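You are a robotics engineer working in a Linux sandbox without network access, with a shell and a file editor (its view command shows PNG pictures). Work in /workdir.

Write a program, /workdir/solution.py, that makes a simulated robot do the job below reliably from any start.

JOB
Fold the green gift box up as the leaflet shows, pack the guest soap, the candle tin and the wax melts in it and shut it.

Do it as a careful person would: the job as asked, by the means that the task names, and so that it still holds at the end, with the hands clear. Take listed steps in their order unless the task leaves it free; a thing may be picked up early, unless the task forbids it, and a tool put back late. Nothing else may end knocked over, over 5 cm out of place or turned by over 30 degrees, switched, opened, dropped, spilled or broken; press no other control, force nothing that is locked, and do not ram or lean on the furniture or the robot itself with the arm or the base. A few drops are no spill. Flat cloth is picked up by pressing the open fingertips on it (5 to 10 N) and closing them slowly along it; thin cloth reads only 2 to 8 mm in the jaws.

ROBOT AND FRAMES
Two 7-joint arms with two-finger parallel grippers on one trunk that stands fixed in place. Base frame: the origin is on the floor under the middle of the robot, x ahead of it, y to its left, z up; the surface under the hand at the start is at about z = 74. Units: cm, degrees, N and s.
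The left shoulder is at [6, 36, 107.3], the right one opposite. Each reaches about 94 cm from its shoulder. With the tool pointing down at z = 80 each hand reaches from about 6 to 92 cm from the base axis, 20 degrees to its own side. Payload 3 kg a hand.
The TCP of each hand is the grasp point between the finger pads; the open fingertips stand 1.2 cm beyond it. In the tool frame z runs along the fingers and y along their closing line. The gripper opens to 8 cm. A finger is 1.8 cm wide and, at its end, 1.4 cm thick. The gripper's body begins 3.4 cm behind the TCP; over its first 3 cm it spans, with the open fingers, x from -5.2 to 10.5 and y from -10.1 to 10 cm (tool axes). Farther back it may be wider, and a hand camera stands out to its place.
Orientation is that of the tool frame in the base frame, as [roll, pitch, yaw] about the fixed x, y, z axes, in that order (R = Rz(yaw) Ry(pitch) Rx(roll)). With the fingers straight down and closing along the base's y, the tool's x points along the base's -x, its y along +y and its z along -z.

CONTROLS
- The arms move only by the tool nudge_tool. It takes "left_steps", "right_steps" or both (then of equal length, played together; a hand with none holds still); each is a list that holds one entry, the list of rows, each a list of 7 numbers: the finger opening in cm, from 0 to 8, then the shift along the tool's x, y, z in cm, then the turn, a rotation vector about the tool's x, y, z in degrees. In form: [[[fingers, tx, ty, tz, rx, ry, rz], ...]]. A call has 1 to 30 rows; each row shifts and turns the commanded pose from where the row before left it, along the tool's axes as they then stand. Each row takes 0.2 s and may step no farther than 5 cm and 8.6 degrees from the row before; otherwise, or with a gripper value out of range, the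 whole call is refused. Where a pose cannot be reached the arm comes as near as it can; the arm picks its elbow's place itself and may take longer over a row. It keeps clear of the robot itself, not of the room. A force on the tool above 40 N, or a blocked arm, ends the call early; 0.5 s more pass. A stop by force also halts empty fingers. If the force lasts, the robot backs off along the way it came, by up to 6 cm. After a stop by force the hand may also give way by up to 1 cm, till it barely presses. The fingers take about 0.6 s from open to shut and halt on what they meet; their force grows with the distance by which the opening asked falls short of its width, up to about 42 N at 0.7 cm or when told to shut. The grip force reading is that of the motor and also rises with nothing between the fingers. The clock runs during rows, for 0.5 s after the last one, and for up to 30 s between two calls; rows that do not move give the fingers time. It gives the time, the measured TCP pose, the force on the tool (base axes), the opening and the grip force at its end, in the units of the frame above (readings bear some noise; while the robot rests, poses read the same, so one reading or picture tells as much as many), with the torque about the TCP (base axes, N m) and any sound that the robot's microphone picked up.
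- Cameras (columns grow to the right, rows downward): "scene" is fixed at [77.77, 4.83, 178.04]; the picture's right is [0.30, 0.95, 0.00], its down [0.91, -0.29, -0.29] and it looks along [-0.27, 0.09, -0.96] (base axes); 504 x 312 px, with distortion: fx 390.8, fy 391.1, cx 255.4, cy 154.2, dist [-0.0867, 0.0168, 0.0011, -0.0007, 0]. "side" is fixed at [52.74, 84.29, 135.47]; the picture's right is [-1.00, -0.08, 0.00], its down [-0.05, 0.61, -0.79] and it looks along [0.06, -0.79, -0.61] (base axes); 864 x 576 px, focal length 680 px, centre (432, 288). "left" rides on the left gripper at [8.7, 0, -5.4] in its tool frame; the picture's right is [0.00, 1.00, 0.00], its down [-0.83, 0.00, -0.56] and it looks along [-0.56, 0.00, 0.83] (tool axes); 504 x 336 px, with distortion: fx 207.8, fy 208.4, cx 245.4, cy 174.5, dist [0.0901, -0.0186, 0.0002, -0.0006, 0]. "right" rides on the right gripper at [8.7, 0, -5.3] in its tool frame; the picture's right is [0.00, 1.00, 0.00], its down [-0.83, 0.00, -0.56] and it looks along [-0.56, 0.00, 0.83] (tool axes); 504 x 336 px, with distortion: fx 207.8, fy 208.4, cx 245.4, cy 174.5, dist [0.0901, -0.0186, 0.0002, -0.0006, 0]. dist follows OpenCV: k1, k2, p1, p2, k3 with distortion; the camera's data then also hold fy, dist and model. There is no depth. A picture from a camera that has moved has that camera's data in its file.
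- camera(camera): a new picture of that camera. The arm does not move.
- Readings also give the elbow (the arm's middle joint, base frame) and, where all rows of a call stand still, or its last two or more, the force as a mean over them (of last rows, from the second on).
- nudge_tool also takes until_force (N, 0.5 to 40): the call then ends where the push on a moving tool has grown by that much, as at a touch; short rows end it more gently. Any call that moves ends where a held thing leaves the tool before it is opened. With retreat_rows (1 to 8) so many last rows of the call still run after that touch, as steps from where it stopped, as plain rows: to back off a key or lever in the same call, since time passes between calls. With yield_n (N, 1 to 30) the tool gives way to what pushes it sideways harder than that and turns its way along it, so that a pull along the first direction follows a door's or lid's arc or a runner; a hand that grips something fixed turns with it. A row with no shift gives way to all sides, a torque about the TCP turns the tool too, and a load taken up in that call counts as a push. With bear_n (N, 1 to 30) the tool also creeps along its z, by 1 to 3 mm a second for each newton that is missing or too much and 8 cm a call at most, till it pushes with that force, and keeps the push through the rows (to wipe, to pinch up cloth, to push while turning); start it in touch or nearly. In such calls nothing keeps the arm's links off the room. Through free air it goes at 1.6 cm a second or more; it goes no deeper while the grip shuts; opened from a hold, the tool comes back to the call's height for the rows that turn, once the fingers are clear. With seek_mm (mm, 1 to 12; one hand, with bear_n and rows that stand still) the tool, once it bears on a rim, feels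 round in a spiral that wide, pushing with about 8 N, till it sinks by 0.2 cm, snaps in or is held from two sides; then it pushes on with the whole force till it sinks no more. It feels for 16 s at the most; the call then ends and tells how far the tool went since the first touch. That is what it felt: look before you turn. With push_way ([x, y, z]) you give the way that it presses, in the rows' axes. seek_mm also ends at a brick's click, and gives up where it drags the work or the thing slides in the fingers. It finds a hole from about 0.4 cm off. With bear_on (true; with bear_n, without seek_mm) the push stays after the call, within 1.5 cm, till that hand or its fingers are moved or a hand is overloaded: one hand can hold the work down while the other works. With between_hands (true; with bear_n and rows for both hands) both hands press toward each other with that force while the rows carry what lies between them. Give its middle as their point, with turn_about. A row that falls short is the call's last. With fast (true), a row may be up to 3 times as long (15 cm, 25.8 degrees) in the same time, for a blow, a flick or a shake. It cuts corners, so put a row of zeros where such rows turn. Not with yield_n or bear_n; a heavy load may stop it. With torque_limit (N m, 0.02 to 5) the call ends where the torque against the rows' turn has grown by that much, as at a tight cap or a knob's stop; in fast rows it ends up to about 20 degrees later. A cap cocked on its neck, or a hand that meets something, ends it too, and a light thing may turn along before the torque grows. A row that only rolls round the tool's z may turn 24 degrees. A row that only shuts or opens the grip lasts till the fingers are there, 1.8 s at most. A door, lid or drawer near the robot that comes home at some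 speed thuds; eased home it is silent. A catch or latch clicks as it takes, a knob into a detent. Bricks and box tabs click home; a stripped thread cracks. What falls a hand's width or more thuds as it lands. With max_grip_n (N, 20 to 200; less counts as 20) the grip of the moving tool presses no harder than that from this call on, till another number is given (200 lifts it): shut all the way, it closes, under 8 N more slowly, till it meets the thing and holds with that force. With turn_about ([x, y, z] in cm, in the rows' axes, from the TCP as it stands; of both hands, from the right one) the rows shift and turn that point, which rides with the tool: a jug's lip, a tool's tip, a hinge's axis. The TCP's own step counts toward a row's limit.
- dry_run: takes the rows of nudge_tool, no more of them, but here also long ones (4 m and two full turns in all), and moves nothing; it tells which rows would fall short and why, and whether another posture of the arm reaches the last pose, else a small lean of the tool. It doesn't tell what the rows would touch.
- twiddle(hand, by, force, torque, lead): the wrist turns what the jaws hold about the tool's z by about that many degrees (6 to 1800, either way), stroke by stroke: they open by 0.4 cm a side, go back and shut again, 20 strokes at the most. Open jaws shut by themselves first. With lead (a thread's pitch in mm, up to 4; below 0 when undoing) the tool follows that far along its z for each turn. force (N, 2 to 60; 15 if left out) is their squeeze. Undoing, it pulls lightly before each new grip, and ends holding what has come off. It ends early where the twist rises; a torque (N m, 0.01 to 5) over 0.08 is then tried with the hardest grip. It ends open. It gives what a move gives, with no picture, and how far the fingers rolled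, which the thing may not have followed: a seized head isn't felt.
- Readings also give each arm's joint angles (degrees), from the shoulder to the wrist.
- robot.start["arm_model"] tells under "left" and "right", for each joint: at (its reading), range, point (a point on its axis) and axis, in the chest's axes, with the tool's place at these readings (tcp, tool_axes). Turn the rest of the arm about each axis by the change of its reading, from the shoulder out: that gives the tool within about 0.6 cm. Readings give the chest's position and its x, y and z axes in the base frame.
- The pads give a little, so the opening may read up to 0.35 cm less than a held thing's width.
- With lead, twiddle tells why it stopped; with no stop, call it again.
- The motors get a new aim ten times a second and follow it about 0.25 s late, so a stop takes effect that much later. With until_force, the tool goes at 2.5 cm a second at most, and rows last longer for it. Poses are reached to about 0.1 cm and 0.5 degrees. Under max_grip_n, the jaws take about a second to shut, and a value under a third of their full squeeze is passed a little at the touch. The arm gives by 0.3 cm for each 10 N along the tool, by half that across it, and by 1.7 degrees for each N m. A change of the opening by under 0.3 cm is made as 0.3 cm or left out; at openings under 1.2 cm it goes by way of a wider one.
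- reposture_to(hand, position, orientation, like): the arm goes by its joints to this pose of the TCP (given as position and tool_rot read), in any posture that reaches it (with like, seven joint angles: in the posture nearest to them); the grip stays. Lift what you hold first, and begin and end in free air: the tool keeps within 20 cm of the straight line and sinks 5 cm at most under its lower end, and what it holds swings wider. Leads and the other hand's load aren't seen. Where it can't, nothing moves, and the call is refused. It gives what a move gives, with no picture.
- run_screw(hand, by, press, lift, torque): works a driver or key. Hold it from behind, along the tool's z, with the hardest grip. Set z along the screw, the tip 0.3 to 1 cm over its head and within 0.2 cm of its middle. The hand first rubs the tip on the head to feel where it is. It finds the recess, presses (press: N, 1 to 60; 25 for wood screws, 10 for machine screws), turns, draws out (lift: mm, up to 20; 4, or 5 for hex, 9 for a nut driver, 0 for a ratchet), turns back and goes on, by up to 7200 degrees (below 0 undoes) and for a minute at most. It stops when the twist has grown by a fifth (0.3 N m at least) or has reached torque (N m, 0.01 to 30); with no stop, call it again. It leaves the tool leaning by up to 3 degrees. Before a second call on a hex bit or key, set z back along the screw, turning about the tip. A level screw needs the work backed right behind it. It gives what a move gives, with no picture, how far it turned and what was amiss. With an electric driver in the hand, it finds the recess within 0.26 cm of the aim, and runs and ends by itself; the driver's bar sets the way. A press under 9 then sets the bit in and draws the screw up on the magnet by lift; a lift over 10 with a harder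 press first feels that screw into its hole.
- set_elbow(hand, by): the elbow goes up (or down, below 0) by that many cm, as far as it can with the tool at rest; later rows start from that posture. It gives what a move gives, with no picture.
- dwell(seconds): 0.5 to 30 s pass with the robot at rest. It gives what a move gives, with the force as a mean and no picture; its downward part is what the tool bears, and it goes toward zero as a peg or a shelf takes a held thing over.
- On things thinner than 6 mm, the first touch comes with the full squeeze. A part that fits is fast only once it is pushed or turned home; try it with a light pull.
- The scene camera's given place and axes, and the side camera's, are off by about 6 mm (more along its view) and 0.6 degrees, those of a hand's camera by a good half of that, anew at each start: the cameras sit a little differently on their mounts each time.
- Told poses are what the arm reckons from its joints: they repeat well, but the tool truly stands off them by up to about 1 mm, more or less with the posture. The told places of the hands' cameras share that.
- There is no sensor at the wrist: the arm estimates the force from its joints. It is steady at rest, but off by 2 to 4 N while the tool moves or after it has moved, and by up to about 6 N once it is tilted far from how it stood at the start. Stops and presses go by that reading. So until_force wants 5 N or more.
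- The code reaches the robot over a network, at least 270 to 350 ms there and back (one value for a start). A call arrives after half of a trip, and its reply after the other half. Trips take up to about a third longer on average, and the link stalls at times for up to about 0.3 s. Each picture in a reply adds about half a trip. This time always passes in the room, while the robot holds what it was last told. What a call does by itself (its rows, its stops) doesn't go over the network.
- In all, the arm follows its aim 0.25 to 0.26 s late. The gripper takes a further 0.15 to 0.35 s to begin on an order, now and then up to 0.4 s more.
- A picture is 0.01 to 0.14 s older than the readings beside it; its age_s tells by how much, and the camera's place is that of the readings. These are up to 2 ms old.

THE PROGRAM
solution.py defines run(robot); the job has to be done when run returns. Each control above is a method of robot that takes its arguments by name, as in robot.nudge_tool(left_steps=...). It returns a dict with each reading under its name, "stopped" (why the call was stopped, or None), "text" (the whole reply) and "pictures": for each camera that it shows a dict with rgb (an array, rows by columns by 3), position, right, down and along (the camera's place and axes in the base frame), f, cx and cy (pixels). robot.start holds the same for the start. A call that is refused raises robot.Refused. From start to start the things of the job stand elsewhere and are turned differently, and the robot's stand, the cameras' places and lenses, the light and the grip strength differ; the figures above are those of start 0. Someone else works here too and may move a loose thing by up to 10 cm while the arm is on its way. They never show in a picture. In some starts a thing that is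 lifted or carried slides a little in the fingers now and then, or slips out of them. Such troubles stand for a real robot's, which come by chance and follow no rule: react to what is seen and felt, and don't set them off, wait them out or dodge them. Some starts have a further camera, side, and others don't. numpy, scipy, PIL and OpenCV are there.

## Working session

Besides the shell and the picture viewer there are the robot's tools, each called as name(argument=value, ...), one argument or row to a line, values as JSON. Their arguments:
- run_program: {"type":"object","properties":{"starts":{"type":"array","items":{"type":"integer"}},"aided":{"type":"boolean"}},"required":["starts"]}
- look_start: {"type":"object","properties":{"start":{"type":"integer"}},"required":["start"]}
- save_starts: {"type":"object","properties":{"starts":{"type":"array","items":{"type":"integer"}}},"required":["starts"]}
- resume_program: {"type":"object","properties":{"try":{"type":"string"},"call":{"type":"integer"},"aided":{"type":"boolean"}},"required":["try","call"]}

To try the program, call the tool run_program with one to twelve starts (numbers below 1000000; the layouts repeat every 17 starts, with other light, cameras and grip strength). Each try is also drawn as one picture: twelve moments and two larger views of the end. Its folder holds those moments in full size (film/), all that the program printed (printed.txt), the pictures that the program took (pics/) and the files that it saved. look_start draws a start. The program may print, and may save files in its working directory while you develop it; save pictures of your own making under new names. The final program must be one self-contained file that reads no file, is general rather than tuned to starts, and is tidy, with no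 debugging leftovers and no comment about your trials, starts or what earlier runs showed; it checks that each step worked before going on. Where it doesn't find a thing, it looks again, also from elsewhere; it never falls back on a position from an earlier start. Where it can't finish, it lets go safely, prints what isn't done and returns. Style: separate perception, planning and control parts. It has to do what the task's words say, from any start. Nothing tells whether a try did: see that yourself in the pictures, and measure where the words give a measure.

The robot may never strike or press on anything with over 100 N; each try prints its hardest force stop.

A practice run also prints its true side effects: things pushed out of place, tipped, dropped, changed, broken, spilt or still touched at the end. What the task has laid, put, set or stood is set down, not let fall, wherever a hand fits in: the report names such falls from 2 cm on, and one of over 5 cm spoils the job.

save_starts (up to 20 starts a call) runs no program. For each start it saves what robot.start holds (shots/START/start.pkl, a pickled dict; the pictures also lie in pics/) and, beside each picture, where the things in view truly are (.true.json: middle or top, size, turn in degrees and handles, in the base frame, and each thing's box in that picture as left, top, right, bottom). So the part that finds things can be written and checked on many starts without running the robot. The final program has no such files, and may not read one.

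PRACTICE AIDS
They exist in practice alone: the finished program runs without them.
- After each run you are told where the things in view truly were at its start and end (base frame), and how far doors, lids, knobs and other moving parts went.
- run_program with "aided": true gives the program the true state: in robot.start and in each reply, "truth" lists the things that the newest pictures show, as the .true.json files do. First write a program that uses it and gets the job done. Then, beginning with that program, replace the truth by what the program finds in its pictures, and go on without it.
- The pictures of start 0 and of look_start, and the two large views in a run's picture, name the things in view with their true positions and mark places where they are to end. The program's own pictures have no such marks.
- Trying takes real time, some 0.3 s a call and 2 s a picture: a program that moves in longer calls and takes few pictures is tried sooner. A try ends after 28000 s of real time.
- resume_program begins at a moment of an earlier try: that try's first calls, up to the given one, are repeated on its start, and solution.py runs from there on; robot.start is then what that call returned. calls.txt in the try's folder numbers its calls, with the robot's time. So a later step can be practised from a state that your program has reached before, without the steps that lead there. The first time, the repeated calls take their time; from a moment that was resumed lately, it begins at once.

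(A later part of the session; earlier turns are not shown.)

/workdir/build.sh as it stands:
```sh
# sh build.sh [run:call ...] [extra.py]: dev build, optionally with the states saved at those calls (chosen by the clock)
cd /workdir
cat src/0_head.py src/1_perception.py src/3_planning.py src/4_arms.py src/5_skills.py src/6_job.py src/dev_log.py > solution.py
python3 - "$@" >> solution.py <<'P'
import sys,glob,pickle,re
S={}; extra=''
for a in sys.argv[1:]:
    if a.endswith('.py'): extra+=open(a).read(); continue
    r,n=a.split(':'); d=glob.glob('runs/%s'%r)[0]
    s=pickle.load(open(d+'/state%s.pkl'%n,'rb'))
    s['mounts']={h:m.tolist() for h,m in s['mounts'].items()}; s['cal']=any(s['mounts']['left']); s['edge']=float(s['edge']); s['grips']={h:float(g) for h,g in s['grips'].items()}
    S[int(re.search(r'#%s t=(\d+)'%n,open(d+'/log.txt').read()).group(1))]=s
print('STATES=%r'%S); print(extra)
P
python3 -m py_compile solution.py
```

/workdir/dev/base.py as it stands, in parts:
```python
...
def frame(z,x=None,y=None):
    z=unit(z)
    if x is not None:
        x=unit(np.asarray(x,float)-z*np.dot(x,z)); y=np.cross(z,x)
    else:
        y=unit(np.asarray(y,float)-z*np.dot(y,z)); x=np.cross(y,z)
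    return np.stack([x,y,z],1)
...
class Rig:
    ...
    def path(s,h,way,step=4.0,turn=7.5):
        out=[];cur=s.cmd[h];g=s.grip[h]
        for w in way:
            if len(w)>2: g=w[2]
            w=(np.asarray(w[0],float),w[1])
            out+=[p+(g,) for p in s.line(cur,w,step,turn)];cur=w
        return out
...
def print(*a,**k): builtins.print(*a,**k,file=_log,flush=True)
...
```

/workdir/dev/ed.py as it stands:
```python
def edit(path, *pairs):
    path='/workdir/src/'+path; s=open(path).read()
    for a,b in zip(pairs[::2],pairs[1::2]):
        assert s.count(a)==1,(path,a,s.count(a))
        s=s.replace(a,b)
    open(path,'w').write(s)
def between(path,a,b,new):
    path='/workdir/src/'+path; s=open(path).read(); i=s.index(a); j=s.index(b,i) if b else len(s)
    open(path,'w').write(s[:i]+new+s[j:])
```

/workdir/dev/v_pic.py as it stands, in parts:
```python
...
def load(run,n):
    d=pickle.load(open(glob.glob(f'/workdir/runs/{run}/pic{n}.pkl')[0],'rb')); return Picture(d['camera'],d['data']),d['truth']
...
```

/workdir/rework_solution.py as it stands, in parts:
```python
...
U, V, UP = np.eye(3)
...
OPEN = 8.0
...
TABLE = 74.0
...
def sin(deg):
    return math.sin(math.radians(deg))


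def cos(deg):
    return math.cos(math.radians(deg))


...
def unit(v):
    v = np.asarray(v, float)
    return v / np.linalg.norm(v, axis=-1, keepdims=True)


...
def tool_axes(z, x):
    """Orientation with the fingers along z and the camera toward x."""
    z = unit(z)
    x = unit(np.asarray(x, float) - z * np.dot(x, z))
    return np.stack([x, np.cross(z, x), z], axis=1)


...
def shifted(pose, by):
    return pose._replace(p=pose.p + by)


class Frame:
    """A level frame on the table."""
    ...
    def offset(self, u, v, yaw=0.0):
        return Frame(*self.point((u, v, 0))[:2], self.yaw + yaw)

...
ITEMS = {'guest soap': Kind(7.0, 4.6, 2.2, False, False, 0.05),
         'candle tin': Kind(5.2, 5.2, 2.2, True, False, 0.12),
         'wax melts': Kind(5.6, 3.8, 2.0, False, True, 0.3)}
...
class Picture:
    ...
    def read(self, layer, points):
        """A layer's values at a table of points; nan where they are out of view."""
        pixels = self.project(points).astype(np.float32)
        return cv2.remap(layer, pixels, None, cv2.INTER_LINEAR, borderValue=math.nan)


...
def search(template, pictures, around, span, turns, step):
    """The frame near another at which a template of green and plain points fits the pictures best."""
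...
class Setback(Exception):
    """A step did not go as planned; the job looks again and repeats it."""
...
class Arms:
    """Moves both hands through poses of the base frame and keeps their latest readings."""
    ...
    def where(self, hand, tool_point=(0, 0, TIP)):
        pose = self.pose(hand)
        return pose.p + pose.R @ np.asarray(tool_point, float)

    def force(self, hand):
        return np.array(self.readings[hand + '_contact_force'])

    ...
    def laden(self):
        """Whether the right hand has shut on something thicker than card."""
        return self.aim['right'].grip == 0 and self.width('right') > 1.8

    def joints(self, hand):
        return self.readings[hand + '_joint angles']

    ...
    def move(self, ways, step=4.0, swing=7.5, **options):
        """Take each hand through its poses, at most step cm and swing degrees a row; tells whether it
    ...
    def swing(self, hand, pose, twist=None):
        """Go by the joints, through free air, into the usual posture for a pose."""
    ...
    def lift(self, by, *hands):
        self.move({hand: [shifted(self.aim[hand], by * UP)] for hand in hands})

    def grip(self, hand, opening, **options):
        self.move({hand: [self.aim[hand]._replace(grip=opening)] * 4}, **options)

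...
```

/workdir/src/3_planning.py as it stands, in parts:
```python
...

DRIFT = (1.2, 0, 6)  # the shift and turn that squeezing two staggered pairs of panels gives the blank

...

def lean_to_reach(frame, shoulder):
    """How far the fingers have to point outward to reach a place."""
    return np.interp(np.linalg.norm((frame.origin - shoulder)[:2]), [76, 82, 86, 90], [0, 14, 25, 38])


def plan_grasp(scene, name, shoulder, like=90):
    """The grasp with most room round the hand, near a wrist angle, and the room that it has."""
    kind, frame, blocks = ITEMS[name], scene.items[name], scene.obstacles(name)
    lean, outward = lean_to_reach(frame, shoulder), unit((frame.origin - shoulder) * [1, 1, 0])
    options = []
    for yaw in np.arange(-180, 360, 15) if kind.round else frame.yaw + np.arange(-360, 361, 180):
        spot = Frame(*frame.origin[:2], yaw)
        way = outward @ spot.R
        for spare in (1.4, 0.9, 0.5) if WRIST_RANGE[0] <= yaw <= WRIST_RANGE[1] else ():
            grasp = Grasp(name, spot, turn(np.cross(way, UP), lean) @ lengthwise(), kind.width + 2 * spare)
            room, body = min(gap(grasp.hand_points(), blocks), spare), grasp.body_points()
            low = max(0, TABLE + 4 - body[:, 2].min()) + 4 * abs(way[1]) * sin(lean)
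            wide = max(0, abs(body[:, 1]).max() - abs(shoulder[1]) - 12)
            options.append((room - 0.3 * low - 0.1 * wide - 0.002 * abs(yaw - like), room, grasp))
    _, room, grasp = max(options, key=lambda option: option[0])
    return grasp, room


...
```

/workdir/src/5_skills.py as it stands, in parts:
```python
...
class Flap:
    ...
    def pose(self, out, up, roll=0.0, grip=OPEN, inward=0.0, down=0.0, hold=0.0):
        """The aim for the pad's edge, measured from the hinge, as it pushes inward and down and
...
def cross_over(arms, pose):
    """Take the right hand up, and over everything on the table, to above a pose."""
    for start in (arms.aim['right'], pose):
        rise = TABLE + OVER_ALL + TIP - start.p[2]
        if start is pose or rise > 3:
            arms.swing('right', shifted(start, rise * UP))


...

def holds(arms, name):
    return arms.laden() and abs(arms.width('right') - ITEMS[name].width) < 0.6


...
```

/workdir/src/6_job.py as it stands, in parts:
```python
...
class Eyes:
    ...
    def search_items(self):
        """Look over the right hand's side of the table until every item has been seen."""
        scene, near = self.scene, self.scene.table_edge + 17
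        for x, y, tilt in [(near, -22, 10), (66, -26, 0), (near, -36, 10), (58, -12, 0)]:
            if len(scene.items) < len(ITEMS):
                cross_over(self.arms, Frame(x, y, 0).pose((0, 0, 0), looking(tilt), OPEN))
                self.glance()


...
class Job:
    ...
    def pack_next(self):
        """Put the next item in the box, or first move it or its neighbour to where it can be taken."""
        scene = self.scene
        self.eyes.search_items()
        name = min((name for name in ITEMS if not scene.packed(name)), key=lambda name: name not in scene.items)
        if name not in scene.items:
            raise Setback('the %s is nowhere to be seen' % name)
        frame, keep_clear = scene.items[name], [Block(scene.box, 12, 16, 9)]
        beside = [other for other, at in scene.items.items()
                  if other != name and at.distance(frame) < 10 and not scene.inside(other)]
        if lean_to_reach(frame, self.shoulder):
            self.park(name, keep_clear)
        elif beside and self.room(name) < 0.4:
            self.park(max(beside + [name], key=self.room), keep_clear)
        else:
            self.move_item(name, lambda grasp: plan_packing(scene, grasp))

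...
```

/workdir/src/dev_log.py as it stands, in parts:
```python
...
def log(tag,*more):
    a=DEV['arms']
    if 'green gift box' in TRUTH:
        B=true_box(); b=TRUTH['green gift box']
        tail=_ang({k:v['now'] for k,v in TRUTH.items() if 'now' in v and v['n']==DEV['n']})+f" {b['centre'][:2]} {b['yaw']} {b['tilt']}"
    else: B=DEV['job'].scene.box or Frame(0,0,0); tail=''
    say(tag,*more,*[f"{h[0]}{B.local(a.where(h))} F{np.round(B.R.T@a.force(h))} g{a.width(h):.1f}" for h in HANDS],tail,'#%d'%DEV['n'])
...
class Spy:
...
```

```bash
cd /workdir && python3 - <<'P'
import sys; sys.path.insert(0,'dev')
from ed import *
edit('3_planning.py','''def lean_to_reach(frame, shoulder):
    """How far the fingers have to point outward to reach a place."""
    return np.interp(np.linalg.norm((frame.origin - shoulder)[:2]), [76, 82, 86, 90], [0, 14, 25, 38])
''','''def how_far(frame, shoulder):
    return np.linalg.norm((frame.origin - shoulder)[:2])


def lean_to_reach(frame, shoulder):
    """How far the fingers have to point outward to reach a place."""
    return np.interp(how_far(frame, shoulder), [76, 82, LIFTING_REACH], [0, 14, 25])


def plan_draw(scene, name, shoulder):
    """Poses of the outstretched arm for an item too far off to lift: round its near side, and drawn in."""
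    x, y, height = scene.items[name].origin - shoulder + 1.2 * UP
    ray = Frame(*shoulder[:2], math.degrees(math.atan2(y, x)))
    far = min(math.hypot(x, y), math.sqrt(FULL_STRETCH ** 2 - height ** 2))
    return [ray.pose((out, 0, 1.2), tool_axes([sin(42), 0, -cos(42)], U), OPEN) for out in (far, far - 8)]
''','''DRIFT = (1.2''','''# From the shoulder: how far along the table an item can be lifted, and how far the fingertips get.
LIFTING_REACH, FULL_STRETCH = 86.0, 95.3

DRIFT = (1.2''')
edit('5_skills.py','''def holds(arms, name):''','''def draw_in(arms, far, near):
    """Pinch an item by its near side and draw it along the table."""
    cross_over(arms, near)
    arms.swing('right', shifted(near, 8 * UP), twist=0)
    arms.move({'right': [shifted(far, 4 * UP), far]}, step=1)
    log('stretched')  #D
    arms.move({'right': [far._replace(grip=0.0)] * 7}, max_grip_n=20)
    log('pinched')  #D
    if not arms.laden():
        raise Setback('the fingers did not get round the item')
    arms.move({'right': [near._replace(grip=0.0)]}, step=0.6)
    log('drawn')  #D
    arms.grip('right', OPEN)
    arms.lift(8, 'right')


def holds(arms, name):''')
edit('6_job.py','''        if lean_to_reach(frame, self.shoulder):
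''','''        if how_far(frame, self.shoulder) > LIFTING_REACH:
            del scene.items[name]
            draw_in(self.arms, *plan_draw(frame, self.shoulder))
        elif lean_to_reach(frame, self.shoulder):
''')
edit('3_planning.py','def plan_draw(scene, name, shoulder):','def plan_draw(frame, shoulder):','x, y, height = scene.items[name].origin - shoulder','x, y, height = frame.origin - shoulder')
P
grep '^==' runs/126_start16/log.txt | tail -6
python3 - <<'P'
import pickle,glob,re
n=re.search(r'== pack the box 1 #(\d+)',open('/workdir/runs/126_start16/log.txt').read()).group(1)
s=pickle.load(open('/workdir/runs/126_start16/state%s.pkl'%n,'rb'))
s['mounts']={h:[0.]*6 for h in s['mounts']}; s['cal']=True; s['edge']=float(s['edge']); s['grips']={h:8.0 for h in s['grips']}
s['box']=(62.9,1.6,-2.0)+s['box'][3:]; s['items']['guest soap']=(65.6,4.5,88.); del s['items']['candle tin']
print(s)
open('/workdir/dev/x_far.py','w').write('STATES={0:%r}\n'%s)
P
sh build.sh dev/x_far.py
```

```text
== fold the flap in 0 #312 t=668
== pack the box 0 #330 t=714
== pack the box 1 #351 t=761
== pack the box 2 #376 t=814
== pack the box 3 #400 t=869
== shut the lid 0 #423 t=921
{'mounts': {'left': [0.0, 0.0, 0.0, 0.0, 0.0, 0.0], 'right': [0.0, 0.0, 0.0, 0.0, 0.0, 0.0]}, 'box': (62.9, 1.6, -2.0, {'far wing': 89.52910320631734, 'near wing': 91.13602467000598, 'far back ear': 89.24912129689635, 'near back ear': 87.39991954521201, 'flap': 60.0, 'back wall': 28.54101208959694}, True), 'edge': 44.65471899175499, 'leaflet': (87.90471899175499, 19.84063117266946, 0.0), 'items': {'wax melts': (61.75373230390459, -40.15858998843207, 162.0), 'guest soap': (65.6, 4.5, 88.0)}, 'clicks': 2, 'grips': {'left': 8.0, 'right': 8.0}, 'cal': True}
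```

resume_program(
  try="127_start407",
  call=386,
  aided=true,
)

```text
start 407: the program ran to its end; ended at 1129 s after 185 calls; force stops 0; side effects: none; picture: runs/132_start407/film.png
truly, at the start (base frame, cm): green gift box middle [64.9, 9.3, 74.1], turned -25.0 degrees; guest soap middle [62.9, -27.1, 75.1], turned -127.0 degrees; green gift box inside top [65.0, 9.5, 74.3], turned -25.0 degrees; candle tin middle [89.0, -27.6, 75.1], turned -88.0 degrees; wax melts middle [61.6, -40.0, 75.0], turned 161.0 degrees; green gift box left front ear middle [50.5, 3.5, 74.1], turned to -0.0 degrees (shut 90.0, open 0.0); green gift box left side middle [55.2, 13.8, 74.1], turned to 0.0 degrees (shut 90.0, open 0.0); green gift box wall top middle [59.0, -3.4, 74.1], turned to -0.0 degrees (shut 90.0, open 0.0); green gift box front wall middle [60.2, -0.9, 74.1], turned to -0.0 degrees (shut 90.0, open 0.0); green gift box inner wall middle [57.9, -6.0, 74.1], turned to 0.0 degrees (shut 90.0, open 0.0); green gift box left back ear middle [59.9, 23.9, 74.1], turned to 0.0 degrees (shut 90.0, open 0.0)
truly, at the end (base frame, cm): green gift box middle [62.9, 1.6, 74.1], turned -2.0 degrees; guest soap middle [65.6, 4.5, 75.4], turned -92.0 degrees; green gift box inside top [62.9, 1.8, 74.3], turned -2.0 degrees; candle tin middle [97.2, -26.7, 75.1], turned -89.0 degrees; wax melts middle [62.8, -2.0, 75.3], turned 88.0 degrees; green gift box lid flap middle [63.8, 29.1, 86.3], turned to 60.2 degrees (shut 90.0, open 0.0); green gift box wall top middle [62.6, -6.7, 79.2], turned to 89.2 degrees (shut 90.0, open 0.0); green gift box right lid wing middle [71.2, 21.0, 82.3], turned to 90.8 degrees (shut 90.0, open 0.0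); green gift box front wall middle [62.6, -7.1, 76.7], turned to 89.4 degrees (shut 90.0, open 0.0); green gift box inner wall middle [62.6, -6.4, 76.7], turned to 90.0 degrees (shut 90.0, open 0.0); green gift box lid middle [63.6, 21.9, 80.4], turned to -0.3 degrees (shut 90.0, open 0.0); green gift box right side middle [71.1, 1.3, 76.7], turned to 89.2 degrees (shut 90.0, open 0.0); green gift box left lid wing middle [55.9, 21.5, 82.3], turned to 89.8 degrees (shut 90.0, open 0.0); green gift box left side middle [54.7, 1.9, 76.7], turned to 89.2 degrees (shut 90.0, open 0.0); green gift box right back ear middle [68.6, 9.9, 76.7], turned to 87.4 degrees (shut 90.0, open 0.0); green gift box left back ear middle [57.8, 10.1, 76.7], turned to 89.9 degrees (shut 90.0, open 0.0)
truly, parts that move: green gift box left front ear turns from 90 (shut) to 0 (open) degrees: -0 at the start, -0 to -0 on the way, -0 at the end; green gift box left side turns from 90 (shut) to 0 (open) degrees: 0 at the start, 0 to 89.2 on the way, 89.2 at the end; green gift box wall top turns from 90 (shut) to 0 (open) degrees: -0 at the start, -0 to 89.2 on the way, 89.2 at the end; green gift box front wall turns from 90 (shut) to 0 (open) degrees: -0 at the start, -0 to 89.4 on the way, 89.4 at the end; green gift box inner wall turns from 90 (shut) to 0 (open) degrees: 0 at the start, 0 to 90 on the way, 90 at the end; green gift box left back ear turns from 90 (shut) to 0 (open) degrees: 0 at the start, 0 to 89.9 on the way, 89.9 at the end; green gift box lid flap turns from 90 (shut) to 0 (open) degrees: 60.2 at the start, 60.2 to 60.2 on the way, 60.2 at the end; green gift box right lid wing turns from 90 (shut) to 0 (open) degrees: 90.8 at the start, 90.8 to 90.8 on the way, 90.8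 at the end
Setback: the candle tin is nowhere to be seen
Setback: the candle tin is nowhere to be seen
Setback: the candle tin is nowhere to be seen
Setback: the candle tin is nowhere to be seen
Setback: the candle tin is nowhere to be seen
Setback: the candle tin is nowhere to be seen
Setback: the candle tin is nowhere to be seen
Setback: the candle tin is nowhere to be seen
Setback: the candle tin is nowhere to be seen
Setback: the candle tin is nowhere to be seen
Setback: the candle tin is nowhere to be seen
Stopped: could not pack the box. Not done: pack the candle tin, shut the box.
```

```bash
cd /workdir && cut -c1-170 runs/132_start407/log.txt | sed 's/l\[[^]]*\] F\[[^]]*\] g[0-9.]* //' | head -40; cp rework_solution.py solution.py
```

```text
== pack the box 0 #0 t=829
ITEMS w*[ 61.85 -40.26] 160 e0.4/-1 g*[2.6  2.99] 88 e0.0/0 #3
ITEMS w*[ 61.79 -40.29] 160 e0.3/-1 g*[2.6  2.99] 88 e0.0/0 #5
ITEMS w*[ 61.78 -40.2 ] 162 e0.3/1 g*[2.6  2.99] 88 e0.0/0 #7
ITEMS w*[ 61.88 -40.4 ] 160 e0.5/-1 g*[2.6  2.99] 88 e0.0/0 #9
ITEMS w*[ 61.73 -39.78] 160 e0.3/-1 g[2.6  2.99] 88 e0.0/0 #12
ITEMS w*[ 61.72 -39.72] 160 e0.3/-1 g[2.6  2.99] 88 e0.0/0 #14
ITEMS w*[ 61.71 -39.72] 160 e0.3/-1 g[2.6  2.99] 88 e0.0/0 #16
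gripped r[  0.36 -41.32   0.92] F[ 0. -3.  0.] g3.7 BW=28 FBE=87 Fw=91 F=60 FW=89 IW=90 NBE=90 Nw=90 WT=89 [62.9, 1.6] -2.0 0 #19
carried r[ 0.03 -3.75  7.71] F[ 2. -2.  1.] g3.7 BW=28 FBE=87 FS=89 Fw=91 F=60 FW=89 IW=90 NBE=90 NS=89 WT=89 [62.9, 1.6] -2.0 0 
down r[-0.01 -3.74  1.21] F[ 1. -2.  1.] g3.7 BW=28 FBE=87 FS=89 Fw=91 F=60 FW=89 IW=90 NBE=90 NS=89 WT=89 [62.9, 1.6] -2.0 0 #23
SEEN 0.82 [63.13  1.93] -2.5 LOCKED BW=29 FBE=93 Fw=92 F=60 NBE=98 Nw=91 err [0.23 0.33] -0.5 FBE=5 NBE=8 #30
ITEMS g*[2.56 2.71] 90 e0.2/2 w*[ 0. -4.] 90 e0.2/2 #30
== pack the box 1 #30 t=891
ITEMS g*[2.56 2.71] 90 e0.2/2 w*[ 0. -4.] 90 e0.2/2 #33
ITEMS g*[2.56 2.71] 90 e0.2/2 w*[ 0. -4.] 90 e0.2/2 #35
ITEMS g*[2.56 2.71] 90 e0.2/2 w*[ 0. -4.] 90 e0.2/2 #37
ITEMS g*[2.56 2.71] 90 e0.2/2 w*[ 0. -4.] 90 e0.2/2 #39
SETBACK the candle tin is nowhere to be seen r[ -4.43 -13.83  28.95] F[-0. -3.  0.] g8.0 FBE=87 FS=89 Fw=91 F=60 FW=89 IW=90 NBE=
SEEN 0.79 [63.1  2. ] -2.6 LOCKED BW=29 FBE=94 Fw=92 F=60 NBE=99 Nw=92 err [0.2 0.4] -0.6 FBE=6 NBE=9 #44
ITEMS g*[2.56 2.53] 89 e0.2/1 w*[-0.02 -4.21] 86 e0.2/-2 #44
== pack the box 2 #44 t=914
ITEMS g*[2.56 2.53] 89 e0.2/1 w*[-0.02 -4.21] 86 e0.2/-2 #47
ITEMS g*[2.56 2.53] 89 e0.2/1 w*[-0.02 -4.21] 86 e0.2/-2 #49
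ITEMS g*[2.56 2.53] 89 e0.2/1 w*[-0.02 -4.21] 86 e0.2/-2 #51
ITEMS g*[2.56 2.53] 89 e0.2/1 w*[-0.02 -4.21] 86 e0.2/-2 #53
SETBACK the candle tin is nowhere to be seen r[ -4.35 -13.84  29.01] F[ 2. -2. -0.] g8.0 FBE=87 FS=89 Fw=91 F=60 FW=89 IW=90 NBE=
SEEN 0.78 [63.1   1.95] -2.5 LOCKED BW=29 FBE=93 Fw=92 F=60 NBE=99 Nw=92 err [0.2  0.35] -0.5 FBE=6 NBE=9 #58
ITEMS g*[2.56 2.53] 89 e0.2/1 w*[-0.02 -4.11] 86 e0.2/-2 #58
== pack the box 3 #58 t=935
ITEMS g*[2.56 2.53] 89 e0.2/1 w*[-0.02 -4.11] 86 e0.2/-2 #61
ITEMS g*[2.56 2.53] 89 e0.2/1 w*[-0.02 -4.11] 86 e0.2/-2 #63
ITEMS g*[2.56 2.53] 89 e0.2/1 w*[-0.02 -4.11] 86 e0.2/-2 #65
ITEMS g*[2.56 2.53] 89 e0.2/1 w*[-0.02 -4.11] 86 e0.2/-2 #67
SETBACK the candle tin is nowhere to be seen r[ -4.4  -13.93  29.01] F[ 2. -1.  2.] g8.0 FBE=87 FS=89 Fw=91 F=60 FW=89 IW=90 NBE=
SEEN 0.81 [63.13  1.9 ] -2.5 LOCKED BW=29 FBE=93 Fw=92 F=60 NBE=98 Nw=92 err [0.23 0.3 ] -0.5 FBE=5 NBE=8 #72
ITEMS g*[2.56 2.71] 89 e0.2/1 w*[ 0.07 -4.01] 88 e0.2/0 #72
== pack the box 4 #72 t=957
ITEMS g*[2.56 2.71] 89 e0.2/1 w*[ 0.07 -4.01] 88 e0.2/0 #75
ITEMS g*[2.56 2.71] 89 e0.2/1 w*[ 0.07 -4.01] 88 e0.2/0 #77
```

```bash
cd /workdir && python3 - <<'P'
import sys; sys.path.insert(0,'dev')
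from ed import *
edit('6_job.py','[(near, -22, 10), (66, -26, 0), (near, -36, 10), (58, -12, 0)]','[(near, -22, 10), (66, -26, 0), (79, -24, 0), (near, -36, 10), (58, -12, 0)]')
P
sh build.sh dev/x_far.py
```

```text
(no output)
```

resume_program(
  try="127_start407",
  call=386,
  aided=true,
)

```text
start 407: the program ran to its end; ended at 1383 s after 241 calls; force stops 0; side effects: none; picture: runs/133_start407/film.png
truly, at the start (base frame, cm): green gift box middle [64.9, 9.3, 74.1], turned -25.0 degrees; guest soap middle [62.9, -27.1, 75.1], turned -127.0 degrees; green gift box inside top [65.0, 9.5, 74.3], turned -25.0 degrees; candle tin middle [89.0, -27.6, 75.1], turned -88.0 degrees; wax melts middle [61.6, -40.0, 75.0], turned 161.0 degrees; green gift box left front ear middle [50.5, 3.5, 74.1], turned to -0.0 degrees (shut 90.0, open 0.0); green gift box left side middle [55.2, 13.8, 74.1], turned to 0.0 degrees (shut 90.0, open 0.0); green gift box wall top middle [59.0, -3.4, 74.1], turned to -0.0 degrees (shut 90.0, open 0.0); green gift box front wall middle [60.2, -0.9, 74.1], turned to -0.0 degrees (shut 90.0, open 0.0); green gift box inner wall middle [57.9, -6.0, 74.1], turned to 0.0 degrees (shut 90.0, open 0.0); green gift box left back ear middle [59.9, 23.9, 74.1], turned to 0.0 degrees (shut 90.0, open 0.0)
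truly, at the end (base frame, cm): green gift box middle [62.9, 1.6, 74.1], turned -2.0 degrees; guest soap middle [65.6, 4.5, 75.4], turned -92.0 degrees; green gift box inside top [62.9, 1.8, 74.3], turned -2.0 degrees; candle tin middle [98.6, -26.9, 75.1], turned -89.0 degrees; wax melts middle [61.6, -40.0, 75.0], turned 161.0 degrees; green gift box lid flap middle [63.8, 29.1, 86.3], turned to 60.2 degrees (shut 90.0, open 0.0); green gift box wall top middle [62.6, -6.7, 79.2], turned to 89.2 degrees (shut 90.0, open 0.0); green gift box right lid wing middle [71.2, 21.0, 82.3], turned to 90.8 degrees (shut 90.0, open 0.0); green gift box front wall middle [62.6, -7.1, 76.7], turned to 89.4 degrees (shut 90.0, open 0.0); green gift box inner wall middle [62.6, -6.4, 76.7], turned to 90.0 degrees (shut 90.0, open 0.0); green gift box lid middle [63.6, 21.9, 80.4], turned to -0.3 degrees (shut 90.0, open 0.0); green gift box right side middle [71.1, 1.3, 76.7], turned to 89.2 degrees (shut 90.0, open 0.0); green gift box left lid wing middle [55.9, 21.5, 82.3], turned to 89.8 degrees (shut 90.0, open 0.0); green gift box left side middle [54.7, 1.9, 76.7], turned to 89.2 degrees (shut 90.0, open 0.0); green gift box right back ear middle [68.6, 9.9, 76.7], turned to 87.4 degrees (shut 90.0, open 0.0); green gift box left back ear middle [57.8, 10.1, 76.7], turned to 89.9 degrees (shut 90.0, open 0.0)
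truly, parts that move: green gift box left front ear turns from 90 (shut) to 0 (open) degrees: -0 at the start, -0 to -0 on the way, -0 at the end; green gift box left side turns from 90 (shut) to 0 (open) degrees: 0 at the start, 0 to 89.2 on the way, 89.2 at the end; green gift box wall top turns from 90 (shut) to 0 (open) degrees: -0 at the start, -0 to 89.2 on the way, 89.2 at the end; green gift box front wall turns from 90 (shut) to 0 (open) degrees: -0 at the start, -0 to 89.4 on the way, 89.4 at the end; green gift box inner wall turns from 90 (shut) to 0 (open) degrees: 0 at the start, 0 to 90 on the way, 90 at the end; green gift box left back ear turns from 90 (shut) to 0 (open) degrees: 0 at the start, 0 to 89.9 on the way, 89.9 at the end; green gift box lid flap turns from 90 (shut) to 0 (open) degrees: 60.2 at the start, 60.2 to 60.2 on the way, 60.2 at the end; green gift box right side turns from 90 (shut) to 0 (open) degrees: 89.2 at the start, 89.2 to 89.2 on the way, 89.2 at the end
Setback: the fingers did not get round the item
Setback: the fingers did not get round the item
Setback: the fingers did not get round the item
Setback: the fingers did not get round the item
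Setback: the fingers did not get round the item
Setback: the fingers did not get round the item
Setback: the fingers did not get round the item
Setback: the fingers did not get round the item
Setback: the fingers did not get round the item
Setback: the fingers did not get round the item
Setback: the fingers did not get round the item
Setback: the fingers did not get round the item
Stopped: could not pack the box. Not done: pack the candle tin, pack the wax melts, shut the box.
```

```bash
cd /workdir && cut -c1-170 runs/133_start407/log.txt | sed 's/l\[[^]]*\] F\[[^]]*\] g[0-9.]* //; s/ BW=.*//' | head -24; cp rework_solution.py solution.py
```

```text
== pack the box 0 #0 t=829
ITEMS w*[ 61.84 -40.35] 160 e0.4/-1 g*[2.6  2.99] 88 e0.0/0 #3
ITEMS w*[ 61.78 -40.26] 160 e0.3/-1 g*[2.6  2.99] 88 e0.0/0 #5
ITEMS w[ 61.78 -40.26] 160 e0.3/-1 g[2.6  2.99] 88 e0.0/0 c*[ 97.69 -26.91] 0 e0.5/0 #7
stretched r[ 33.3  -27.55   1.21] F[-1. -4.  0.] g8.0
pinched r[ 33.29 -27.57   1.21] F[-2. -4. -0.] g0.0
SETBACK the fingers did not get round the item r[ 33.29 -27.57   1.21] F[-2. -4. -0.] g0.0
SEEN 0.81 [63.12  1.96] -2.5 LOCKED
ITEMS w*[ 61.88 -40.16] 162 e0.3/1 g*[2.56 2.64] 89 e0.2/1 #20
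== pack the box 1 #20 t=872
ITEMS w*[ 61.86 -40.31] 162 e0.4/1 g*[2.56 2.64] 89 e0.2/1 #23
ITEMS w*[ 61.76 -40.31] 160 e0.3/-1 g*[2.56 2.64] 89 e0.2/1 #25
ITEMS w[ 61.76 -40.31] 160 e0.3/-1 g[2.56 2.64] 89 e0.2/1 c*[ 98.97 -27.1 ] 0 e0.5/0 #27
stretched r[ 33.34 -27.86   1.22] F[ 2. -4.  1.] g8.0
pinched r[ 33.36 -27.88   1.27] F[ 2. -4.  2.] g0.0
SETBACK the fingers did not get round the item r[ 33.36 -27.88   1.27] F[ 2. -4.  2.] g0.0
SEEN 0.80 [63.1   1.99] -2.4 LOCKED
ITEMS w*[ 61.86 -40.21] 162 e0.3/1 g*[2.59 2.52] 88 e0.2/0 #40
== pack the box 2 #40 t=918
ITEMS w*[ 61.86 -40.31] 160 e0.4/-1 g*[2.59 2.52] 88 e0.2/0 #43
ITEMS w*[ 61.76 -40.31] 162 e0.3/1 g*[2.59 2.52] 88 e0.2/0 #45
ITEMS w[ 61.76 -40.31] 162 e0.3/1 g[2.59 2.52] 88 e0.2/0 c*[ 98.96 -27.11] 0 e0.5/0 #47
stretched r[ 33.32 -27.88   1.18] F[ 1. -3.  2.] g8.0
pinched r[ 33.31 -27.88   1.13] F[ 2. -3.  1.] g0.0
```

```bash
cd /workdir && cat > dev/x_tin.py <<'P'
def run(robot):
    r=Spy(robot); arms=Arms(r); DEV['arms']=arms
    sh=arms.linkage['right'].points[0]
    def show(tag):
        t=TRUTH.get('candle tin',{})
        print(tag, 'r=%.2f z=%.2f'%(np.linalg.norm((arms.where('right')-sh)[:2]),arms.where('right')[2]-TABLE), np.round(arms.force('right')), t.get('centre'), t.get('tilt'), np.round(arms.joints('right')))
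    out=unit(np.array([97.2,-26.7,0])-sh*[1,1,0]); yaw=math.degrees(math.atan2(out[1],out[0]))
    F=Frame(sh[0],sh[1],yaw)
    def P(rr,z,lean=49):
        rr=min(rr,math.sqrt(95.45**2-(sh[2]-TABLE-z)**2))
        return F.pose((rr,0,z),tool_axes([sin(lean),0,-cos(lean)],U),0.0)
    arms.grip('right',0.0)
    cross_over(arms,P(82,5)); arms.swing('right',P(82,10),twist=0); r.camera(camera='right'); show('a')
    def go(tag,*poses,**k):
        try: arms.move({'right':list(poses)},**k)
        except Setback as e: print(str(e)[:160])
        show(tag)
    go('over',P(95,5),P(95,3.6),step=1)
    for z in (3.2,3.0,2.8,2.6,2.45): go(z,P(95,z),P(95,z))
    for rr in (89.8,89.3,88.8,88,87,85,83): go(rr,P(rr,2.45),step=0.2)
    go('up',P(83,8))
P
sh build.sh dev/x_tin.py
```

```text
(no output)
```

resume_program(
  try="127_start407",
  call=386,
  aided=true,
)

```text
start 407: the program ran to its end; ended at 866 s after 19 calls; force stops 0; side effects: none; picture: runs/134_start407/film.png
truly, at the start (base frame, cm): green gift box middle [64.9, 9.3, 74.1], turned -25.0 degrees; guest soap middle [62.9, -27.1, 75.1], turned -127.0 degrees; green gift box inside top [65.0, 9.5, 74.3], turned -25.0 degrees; candle tin middle [89.0, -27.6, 75.1], turned -88.0 degrees; wax melts middle [61.6, -40.0, 75.0], turned 161.0 degrees; green gift box left front ear middle [50.5, 3.5, 74.1], turned to -0.0 degrees (shut 90.0, open 0.0); green gift box left side middle [55.2, 13.8, 74.1], turned to 0.0 degrees (shut 90.0, open 0.0); green gift box wall top middle [59.0, -3.4, 74.1], turned to -0.0 degrees (shut 90.0, open 0.0); green gift box front wall middle [60.2, -0.9, 74.1], turned to -0.0 degrees (shut 90.0, open 0.0); green gift box inner wall middle [57.9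, -6.0, 74.1], turned to 0.0 degrees (shut 90.0, open 0.0); green gift box left back ear middle [59.9, 23.9, 74.1], turned to 0.0 degrees (shut 90.0, open 0.0)
truly, at the end (base frame, cm): green gift box middle [62.9, 1.6, 74.1], turned -2.0 degrees; guest soap middle [65.6, 4.5, 75.4], turned -92.0 degrees; green gift box inside top [62.9, 1.8, 74.3], turned -2.0 degrees; candle tin middle [97.1, -26.5, 75.1], turned -88.0 degrees; wax melts middle [61.6, -40.0, 75.0], turned 161.0 degrees; green gift box lid flap middle [63.8, 29.1, 86.3], turned to 60.2 degrees (shut 90.0, open 0.0); green gift box right lid wing middle [71.2, 21.0, 82.3], turned to 90.8 degrees (shut 90.0, open 0.0); green gift box lid middle [63.6, 21.9, 80.4], turned to -0.3 degrees (shut 90.0, open 0.0); green gift box left lid wing middle [55.9, 21.5, 82.3], turned to 89.8 degrees (shut 90.0, open 0.0); green gift box wall top middle [62.6, -6.7, 79.2], turned to 89.2 degrees (shut 90.0, open 0.0); green gift box front wall middle [62.6, -7.1, 76.7], turned to 89.4 degrees (shut 90.0, open 0.0); green gift box inner wall middle [62.6, -6.4, 76.7], turned to 90.0 degrees (shut 90.0, open 0.0); green gift box right side middle [71.1, 1.3, 76.7], turned to 89.2 degrees (shut 90.0, open 0.0); green gift box back wall middle [63.3, 12.5, 75.4], turned to 28.5 degrees (shut 90.0, open 0.0); green gift box right back ear middle [68.6, 9.9, 76.7], turned to 87.4 degrees (shut 90.0, open 0.0); gift box leaflet middle [97.6, 19.0, 87.3], turned -89.0 degrees
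truly, parts that move: green gift box left front ear turns from 90 (shut) to 0 (open) degrees: -0 at the start, -0 to -0 on the way, -0 at the end; green gift box left side turns from 90 (shut) to 0 (open) degrees: 0 at the start, 0 to 89.2 on the way, 89.2 at the end; green gift box wall top turns from 90 (shut) to 0 (open) degrees: -0 at the start, -0 to 89.2 on the way, 89.2 at the end; green gift box front wall turns from 90 (shut) to 0 (open) degrees: -0 at the start, -0 to 89.4 on the way, 89.4 at the end; green gift box inner wall turns from 90 (shut) to 0 (open) degrees: 0 at the start, 0 to 90 on the way, 90 at the end; green gift box left back ear turns from 90 (shut) to 0 (open) degrees: 0 at the start, 0 to 89.9 on the way, 89.9 at the end; green gift box lid flap turns from 90 (shut) to 0 (open) degrees: 60.2 at the start, 60.2 to 60.2 on the way, 60.2 at the end; green gift box right side turns from 90 (shut) to 0 (open) degrees: 89.2 at the start, 89.2 to 89.2 on the way, 89.2 at the end
a r=81.94 z=10.00 [ 1. -2. -1.] [97.2, -26.7, 75.1] 0 [   6.   56.    1.   89.    4.  -14. -184.]
over r=90.77 z=3.57 [ 1. -4.  1.] [97.2, -26.7, 75.1] 0 [   6.   92.    0.   30.    1.   10. -181.]
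3.2 r=90.63 z=3.28 [-1. -3.  0.] [97.2, -26.7, 75.1] 0 [   6.   91.    0.   32.    1.    8. -181.]
3.0 r=90.59 z=3.02 [ 0. -3. -1.] [97.2, -26.7, 75.1] 0 [   6.   92.    0.   29.    1.   10. -181.]
2.8 r=90.49 z=2.85 [ 2. -4.  1.] [97.2, -26.7, 75.1] 0 [   6.   92.    0.   31.    1.    8. -181.]
2.6 r=90.45 z=2.85 [ 3. -4.  2.] [97.2, -26.7, 75.1] 0 [   6.   91.    0.   32.    1.    8. -181.]
2.45 r=90.48 z=2.86 [ 1. -6.  7.] [97.2, -26.7, 75.1] 0 [   6.   92.    0.   31.    1.    8. -181.]
89.8 r=89.94 z=2.86 [ 1. -3.  6.] [97.2, -26.7, 75.1] 0 [   6.   86.    0.   42.    1.    3. -181.]
89.3 r=89.37 z=2.80 [-2. -4.  6.] [97.0, -26.7, 75.5] 11 [   6.   83.    0.   47.    1.    1. -181.]
88.8 r=88.76 z=2.57 [-2. -4.  1.] [96.4, -26.8, 76.1] 28 [   6.   81.    0.   51.    0.   -1. -181.]
88 r=88.05 z=2.56 [ 0. -5. -2.] [97.1, -26.5, 75.1] 0 [   6.   79.    0.   56.    0.   -4. -181.]
87 r=87.03 z=2.51 [ 0. -2.  1.] [97.1, -26.5, 75.1] 0 [   6.   76.    0.   61.    0.   -6. -181.]
85 r=85.04 z=2.53 [-2. -4. -0.] [97.1, -26.5, 75.1] 0 [   5.   72.    0.   70.   -0.  -11. -180.]
83 r=83.03 z=2.56 [ 2. -4. -2.] [97.1, -26.5, 75.1] 0 [   5.   68.    0.   78.   -1.  -15. -180.]
up r=82.99 z=8.05 [ 1. -2. -0.] [97.1, -26.5, 75.1] 0 [   6.   60.   -0.   84.   -2.  -13. -178.]
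```

```bash
cd /workdir && cp rework_solution.py solution.py
```

```text
(no output)
```

```bash
cd /workdir && python3 - <<'P'
s=open('dev/x_tin.py').read()
s=s[:s.index("    go('over'")]
s=s.replace("def P(rr,z,lean=49):","def P(rr,z,side=0,lean=49):").replace("return F.pose(","return F.offset(0,0,-math.degrees(side/90)).pose(")
s+='''    go('over',P(95,5),P(95,3.6),step=1)
    go('press',P(95,2.5),P(95,2.5),step=0.3)
    for k in range(1,7): go(k,P(90.45-0.3*k,2.5,0.8*k),step=0.25)
    go('up',P(88.6,4,4.8),P(95,4,4.8),step=0.5)
    go('press',P(95,2.5,4.8),P(95,2.5,4.8),step=0.3)
    for rr in (89.5,88,86,83): go(rr,P(rr,2.5,4.8),step=0.3)
    go('up',P(83,8,4.8))
'''
open('dev/x_tin.py','w').write(s)
P
sh build.sh dev/x_tin.py
```

```text
(no output)
```

resume_program(
  try="127_start407",
  call=386,
  aided=true,
)

```text
start 407: the program ran to its end; ended at 871 s after 20 calls; force stops 0; side effects: none; picture: runs/135_start407/film.png
truly, at the start (base frame, cm): green gift box middle [64.9, 9.3, 74.1], turned -25.0 degrees; guest soap middle [62.9, -27.1, 75.1], turned -127.0 degrees; green gift box inside top [65.0, 9.5, 74.3], turned -25.0 degrees; candle tin middle [89.0, -27.6, 75.1], turned -88.0 degrees; wax melts middle [61.6, -40.0, 75.0], turned 161.0 degrees; green gift box left front ear middle [50.5, 3.5, 74.1], turned to -0.0 degrees (shut 90.0, open 0.0); green gift box left side middle [55.2, 13.8, 74.1], turned to 0.0 degrees (shut 90.0, open 0.0); green gift box wall top middle [59.0, -3.4, 74.1], turned to -0.0 degrees (shut 90.0, open 0.0); green gift box front wall middle [60.2, -0.9, 74.1], turned to -0.0 degrees (shut 90.0, open 0.0); green gift box inner wall middle [57.9, -6.0, 74.1], turned to 0.0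 degrees (shut 90.0, open 0.0); green gift box left back ear middle [59.9, 23.9, 74.1], turned to 0.0 degrees (shut 90.0, open 0.0)
truly, at the end (base frame, cm): green gift box middle [62.9, 1.6, 74.1], turned -2.0 degrees; guest soap middle [65.6, 4.5, 75.4], turned -92.0 degrees; green gift box inside top [62.9, 1.8, 74.3], turned -2.0 degrees; candle tin middle [95.0, -30.2, 75.1], turned -92.0 degrees; wax melts middle [61.6, -40.0, 75.0], turned 161.0 degrees; green gift box lid flap middle [63.8, 29.1, 86.3], turned to 60.2 degrees (shut 90.0, open 0.0); green gift box right lid wing middle [71.2, 21.0, 82.3], turned to 90.8 degrees (shut 90.0, open 0.0); green gift box lid middle [63.6, 21.9, 80.4], turned to -0.3 degrees (shut 90.0, open 0.0); green gift box left lid wing middle [55.9, 21.5, 82.3], turned to 89.8 degrees (shut 90.0, open 0.0); green gift box wall top middle [62.6, -6.7, 79.2], turned to 89.2 degrees (shut 90.0, open 0.0); green gift box front wall middle [62.6, -7.1, 76.7], turned to 89.4 degrees (shut 90.0, open 0.0); green gift box inner wall middle [62.6, -6.4, 76.7], turned to 90.0 degrees (shut 90.0, open 0.0); green gift box back wall middle [63.3, 12.5, 75.4], turned to 28.5 degrees (shut 90.0, open 0.0); green gift box right side middle [71.1, 1.3, 76.7], turned to 89.2 degrees (shut 90.0, open 0.0); green gift box right back ear middle [68.6, 9.9, 76.7], turned to 87.4 degrees (shut 90.0, open 0.0); gift box leaflet middle [97.6, 19.0, 87.3], turned -89.0 degrees
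truly, parts that move: green gift box left front ear turns from 90 (shut) to 0 (open) degrees: -0 at the start, -0 to -0 on the way, -0 at the end; green gift box left side turns from 90 (shut) to 0 (open) degrees: 0 at the start, 0 to 89.2 on the way, 89.2 at the end; green gift box wall top turns from 90 (shut) to 0 (open) degrees: -0 at the start, -0 to 89.2 on the way, 89.2 at the end; green gift box front wall turns from 90 (shut) to 0 (open) degrees: -0 at the start, -0 to 89.4 on the way, 89.4 at the end; green gift box inner wall turns from 90 (shut) to 0 (open) degrees: 0 at the start, 0 to 90 on the way, 90 at the end; green gift box left back ear turns from 90 (shut) to 0 (open) degrees: 0 at the start, 0 to 89.9 on the way, 89.9 at the end; green gift box lid flap turns from 90 (shut) to 0 (open) degrees: 60.2 at the start, 60.2 to 60.2 on the way, 60.2 at the end; green gift box right side turns from 90 (shut) to 0 (open) degrees: 89.2 at the start, 89.2 to 89.2 on the way, 89.2 at the end
a r=81.96 z=9.95 [ 1. -4. -1.] [97.2, -26.7, 75.1] 0 [   6.   56.    1.   89.    4.  -14. -184.]
over r=90.82 z=3.71 [ 2. -4.  1.] [97.2, -26.7, 75.1] 0 [   6.   92.   -0.   29.    1.   10. -181.]
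press r=90.51 z=2.86 [-2. -4.  6.] [97.2, -26.7, 75.1] 0 [   6.   92.   -0.   31.    1.    8. -181.]
1 r=90.33 z=2.84 [ 0. -3.  4.] [97.2, -26.7, 75.1] 0 [   5.   89.   -0.   35.    1.    6. -181.]
2 r=89.96 z=2.85 [ 0. -3.  5.] [97.1, -27.1, 75.1] 0 [   5.   86.    0.   41.    1.    3. -181.]
3 r=89.69 z=2.87 [-0. -3.  4.] [96.9, -27.7, 75.2] 2 [   4.   85.    0.   44.    1.    2. -181.]
4 r=89.33 z=2.84 [ 2. -2.  6.] [96.6, -28.7, 75.1] 1 [   4.   83.    1.   47.    0.    0. -181.]
5 r=89.08 z=2.85 [ 1. -3.  2.] [96.4, -29.5, 75.1] 1 [   3.   82.    1.   50.    0.   -0. -181.]
6 r=88.69 z=2.85 [-0. -3.  5.] [96.1, -30.3, 75.1] 1 [   3.   80.   -1.   52.    0.   -2. -180.]
up r=90.82 z=4.13 [-0. -3.  1.] [96.1, -30.3, 75.1] 0 [   4.   89.   -2.   34.    3.    8. -181.]
press r=90.39 z=2.88 [-1. -4.  5.] [96.1, -30.3, 75.1] 0 [   4.   90.   -2.   34.    3.    7. -181.]
89.5 r=89.50 z=2.87 [ 2. -5.  4.] [96.1, -30.3, 75.1] 0 [   4.   84.   -1.   46.    3.    1. -182.]
88 r=87.98 z=2.85 [-1. -7.  4.] [95.6, -30.4, 75.8] 18 [   3.   78.   -1.   57.    3.   -4. -182.]
86 r=85.97 z=2.67 [ 1. -4.  0.] [95.0, -30.2, 75.1] 0 [   3.   73.   -0.   67.    2.   -9. -182.]
83 r=82.93 z=2.62 [-0. -4.  0.] [95.0, -30.2, 75.1] 0 [   3.   68.   -0.   78.    1.  -15. -181.]
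up r=82.92 z=8.18 [-1. -4. -0.] [95.0, -30.2, 75.1] 0 [   3.   60.   -1.   85.   -0.  -13. -179.]
```

```bash
cd /workdir && cp rework_solution.py solution.py
```

```text
(no output)
```

```bash
cd /workdir && python3 - <<'P'
import sys,re; sys.path.insert(0,'dev')
from ed import *
s=open('src/3_planning.py').read()
a=s.index('def plan_draw'); b=s.index('def plan_grasp')
s=s[:a]+'''def plan_draw(name, frame, shoulder):
    """Poses of the outstretched arm that slide a far item nearer: between the jaws if they reach its middle,
    or else by a stroke on its top, slanting so that it doesn't tip."""
    x, y, drop = frame.origin - shoulder

    def limit(z):
        return math.sqrt(FULL_STRETCH ** 2 - (drop + z) ** 2)

    def pose(z, grip, nearer=0.0, aside=0.0):
        ray = Frame(*shoulder[:2], math.degrees(math.atan2(y, x)) - aside)
        out = min(how_far(frame, shoulder), limit(z)) - nearer
        return ray.pose((out, 0, z), tool_axes([sin(46), 0, -cos(46)], U), grip)

    if how_far(frame, shoulder) < limit(1.3):
        return [pose(8, OPEN, 6), pose(5, OPEN), pose(1.3, OPEN), *[pose(1.3, 0.0)] * 7,
                pose(1.3, 0.0, 8), *[pose(1.3, OPEN, 8)] * 4, pose(8, OPEN, 8)]
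    top = ITEMS[name].height + 0.25
    return [pose(8, 0.0, 8), pose(5, 0.0), *[pose(top, 0.0)] * 4, pose(top, 0.0, 1.8, 3), pose(8, 0.0, 3, 3)]


'''+s[b:]
s=s.replace('86.0, 95.3','86.0, 95.4')
open('src/3_planning.py','w').write(s)
s=open('src/5_skills.py').read()
a=s.index('def draw_in'); b=s.index('def holds')
s=s[:a]+'''def reach_out(arms, poses):
    """Go through poses at full stretch, for which the arm has to lie in one plane."""
    cross_over(arms, poses[0])
    arms.swing('right', poses[0], twist=0)
    arms.move({'right': poses}, step=0.35, max_grip_n=20)
    log('drawn')  #D


'''+s[b:]
open('src/5_skills.py','w').write(s)
edit('6_job.py','draw_in(self.arms, *plan_draw(frame, self.shoulder))','reach_out(self.arms, plan_draw(name, frame, self.shoulder))')
P
sh build.sh dev/x_far.py
```

```text
(no output)
```

resume_program(
  try="127_start407",
  call=386,
  aided=true,
)

```text
start 407: the program ran to its end; ended at 1257 s after 180 calls; force stops 0; side effects: none; picture: runs/136_start407/film.png
truly, at the start (base frame, cm): green gift box middle [64.9, 9.3, 74.1], turned -25.0 degrees; guest soap middle [62.9, -27.1, 75.1], turned -127.0 degrees; green gift box inside top [65.0, 9.5, 74.3], turned -25.0 degrees; candle tin middle [89.0, -27.6, 75.1], turned -88.0 degrees; wax melts middle [61.6, -40.0, 75.0], turned 161.0 degrees; green gift box left front ear middle [50.5, 3.5, 74.1], turned to -0.0 degrees (shut 90.0, open 0.0); green gift box left side middle [55.2, 13.8, 74.1], turned to 0.0 degrees (shut 90.0, open 0.0); green gift box wall top middle [59.0, -3.4, 74.1], turned to -0.0 degrees (shut 90.0, open 0.0); green gift box front wall middle [60.2, -0.9, 74.1], turned to -0.0 degrees (shut 90.0, open 0.0);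 green gift box inner wall middle [57.9, -6.0, 74.1], turned to 0.0 degrees (shut 90.0, open 0.0); green gift box left back ear middle [59.9, 23.9, 74.1], turned to 0.0 degrees (shut 90.0, open 0.0)
truly, at the end (base frame, cm): green gift box middle [62.9, 1.8, 74.1], turned -3.0 degrees; guest soap middle [65.7, 4.7, 75.4], turned -93.0 degrees; green gift box inside top [62.9, 2.0, 74.3], turned -3.0 degrees; candle tin middle [59.4, 4.7, 75.4], turned -173.0 degrees; wax melts middle [61.4, -1.5, 75.3], turned 86.0 degrees; green gift box wall top middle [62.6, -6.5, 79.2], turned to 89.2 degrees (shut 90.0, open 0.0); green gift box lid flap middle [62.6, -5.7, 77.0], turned to 86.8 degrees (shut 90.0, open 0.0); green gift box front wall middle [62.5, -6.8, 76.7], turned to 89.4 degrees (shut 90.0, open 0.0); green gift box inner wall middle [62.6, -6.1, 76.7], turned to 90.0 degrees (shut 90.0, open 0.0); green gift box lid middle [63.0, 2.5, 79.1], turned to 92.9 degrees (shut 90.0, open 0.0); green gift box right lid wing middle [70.6, 1.9, 77.2], turned to 90.2 degrees (shut 90.0, open 0.0); green gift box right side middle [71.1, 1.5, 76.7], turned to 89.3 degrees (shut 90.0, open 0.0); green gift box left lid wing middle [55.2, 2.6, 77.2], turned to 89.3 degrees (shut 90.0, open 0.0); green gift box left side middle [54.8, 2.2, 76.7], turned to 89.3 degrees (shut 90.0, open 0.0); green gift box right back ear middle [68.7, 9.9, 76.7], turned to 89.5 degrees (shut 90.0, open 0.0); green gift box back wall middle [63.3, 10.6, 76.7], turned to 87.5 degrees (shut 90.0, open 0.0)
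truly, parts that move: green gift box left front ear turns from 90 (shut) to 0 (open) degrees: -0 at the start, -0 to -0 on the way, -0 at the end; green gift box left side turns from 90 (shut) to 0 (open) degrees: 0 at the start, 0 to 89.3 on the way, 89.3 at the end; green gift box wall top turns from 90 (shut) to 0 (open) degrees: -0 at the start, -0 to 89.2 on the way, 89.2 at the end; green gift box front wall turns from 90 (shut) to 0 (open) degrees: -0 at the start, -0 to 89.7 on the way, 89.4 at the end; green gift box inner wall turns from 90 (shut) to 0 (open) degrees: 0 at the start, 0 to 90 on the way, 90 at the end; green gift box left back ear turns from 90 (shut) to 0 (open) degrees: 0 at the start, 0 to 90 on the way, 89.5 at the end; green gift box lid flap turns from 90 (shut) to 0 (open) degrees: 60.2 at the start, 60.2 to 101.9 on the way, 86.8 at the end; green gift box right side turns from 90 (shut) to 0 (open) degrees: 89.2 at the start, 89.2 to 89.3 on the way, 89.3 at the end
The box is folded, packed and shut.
```

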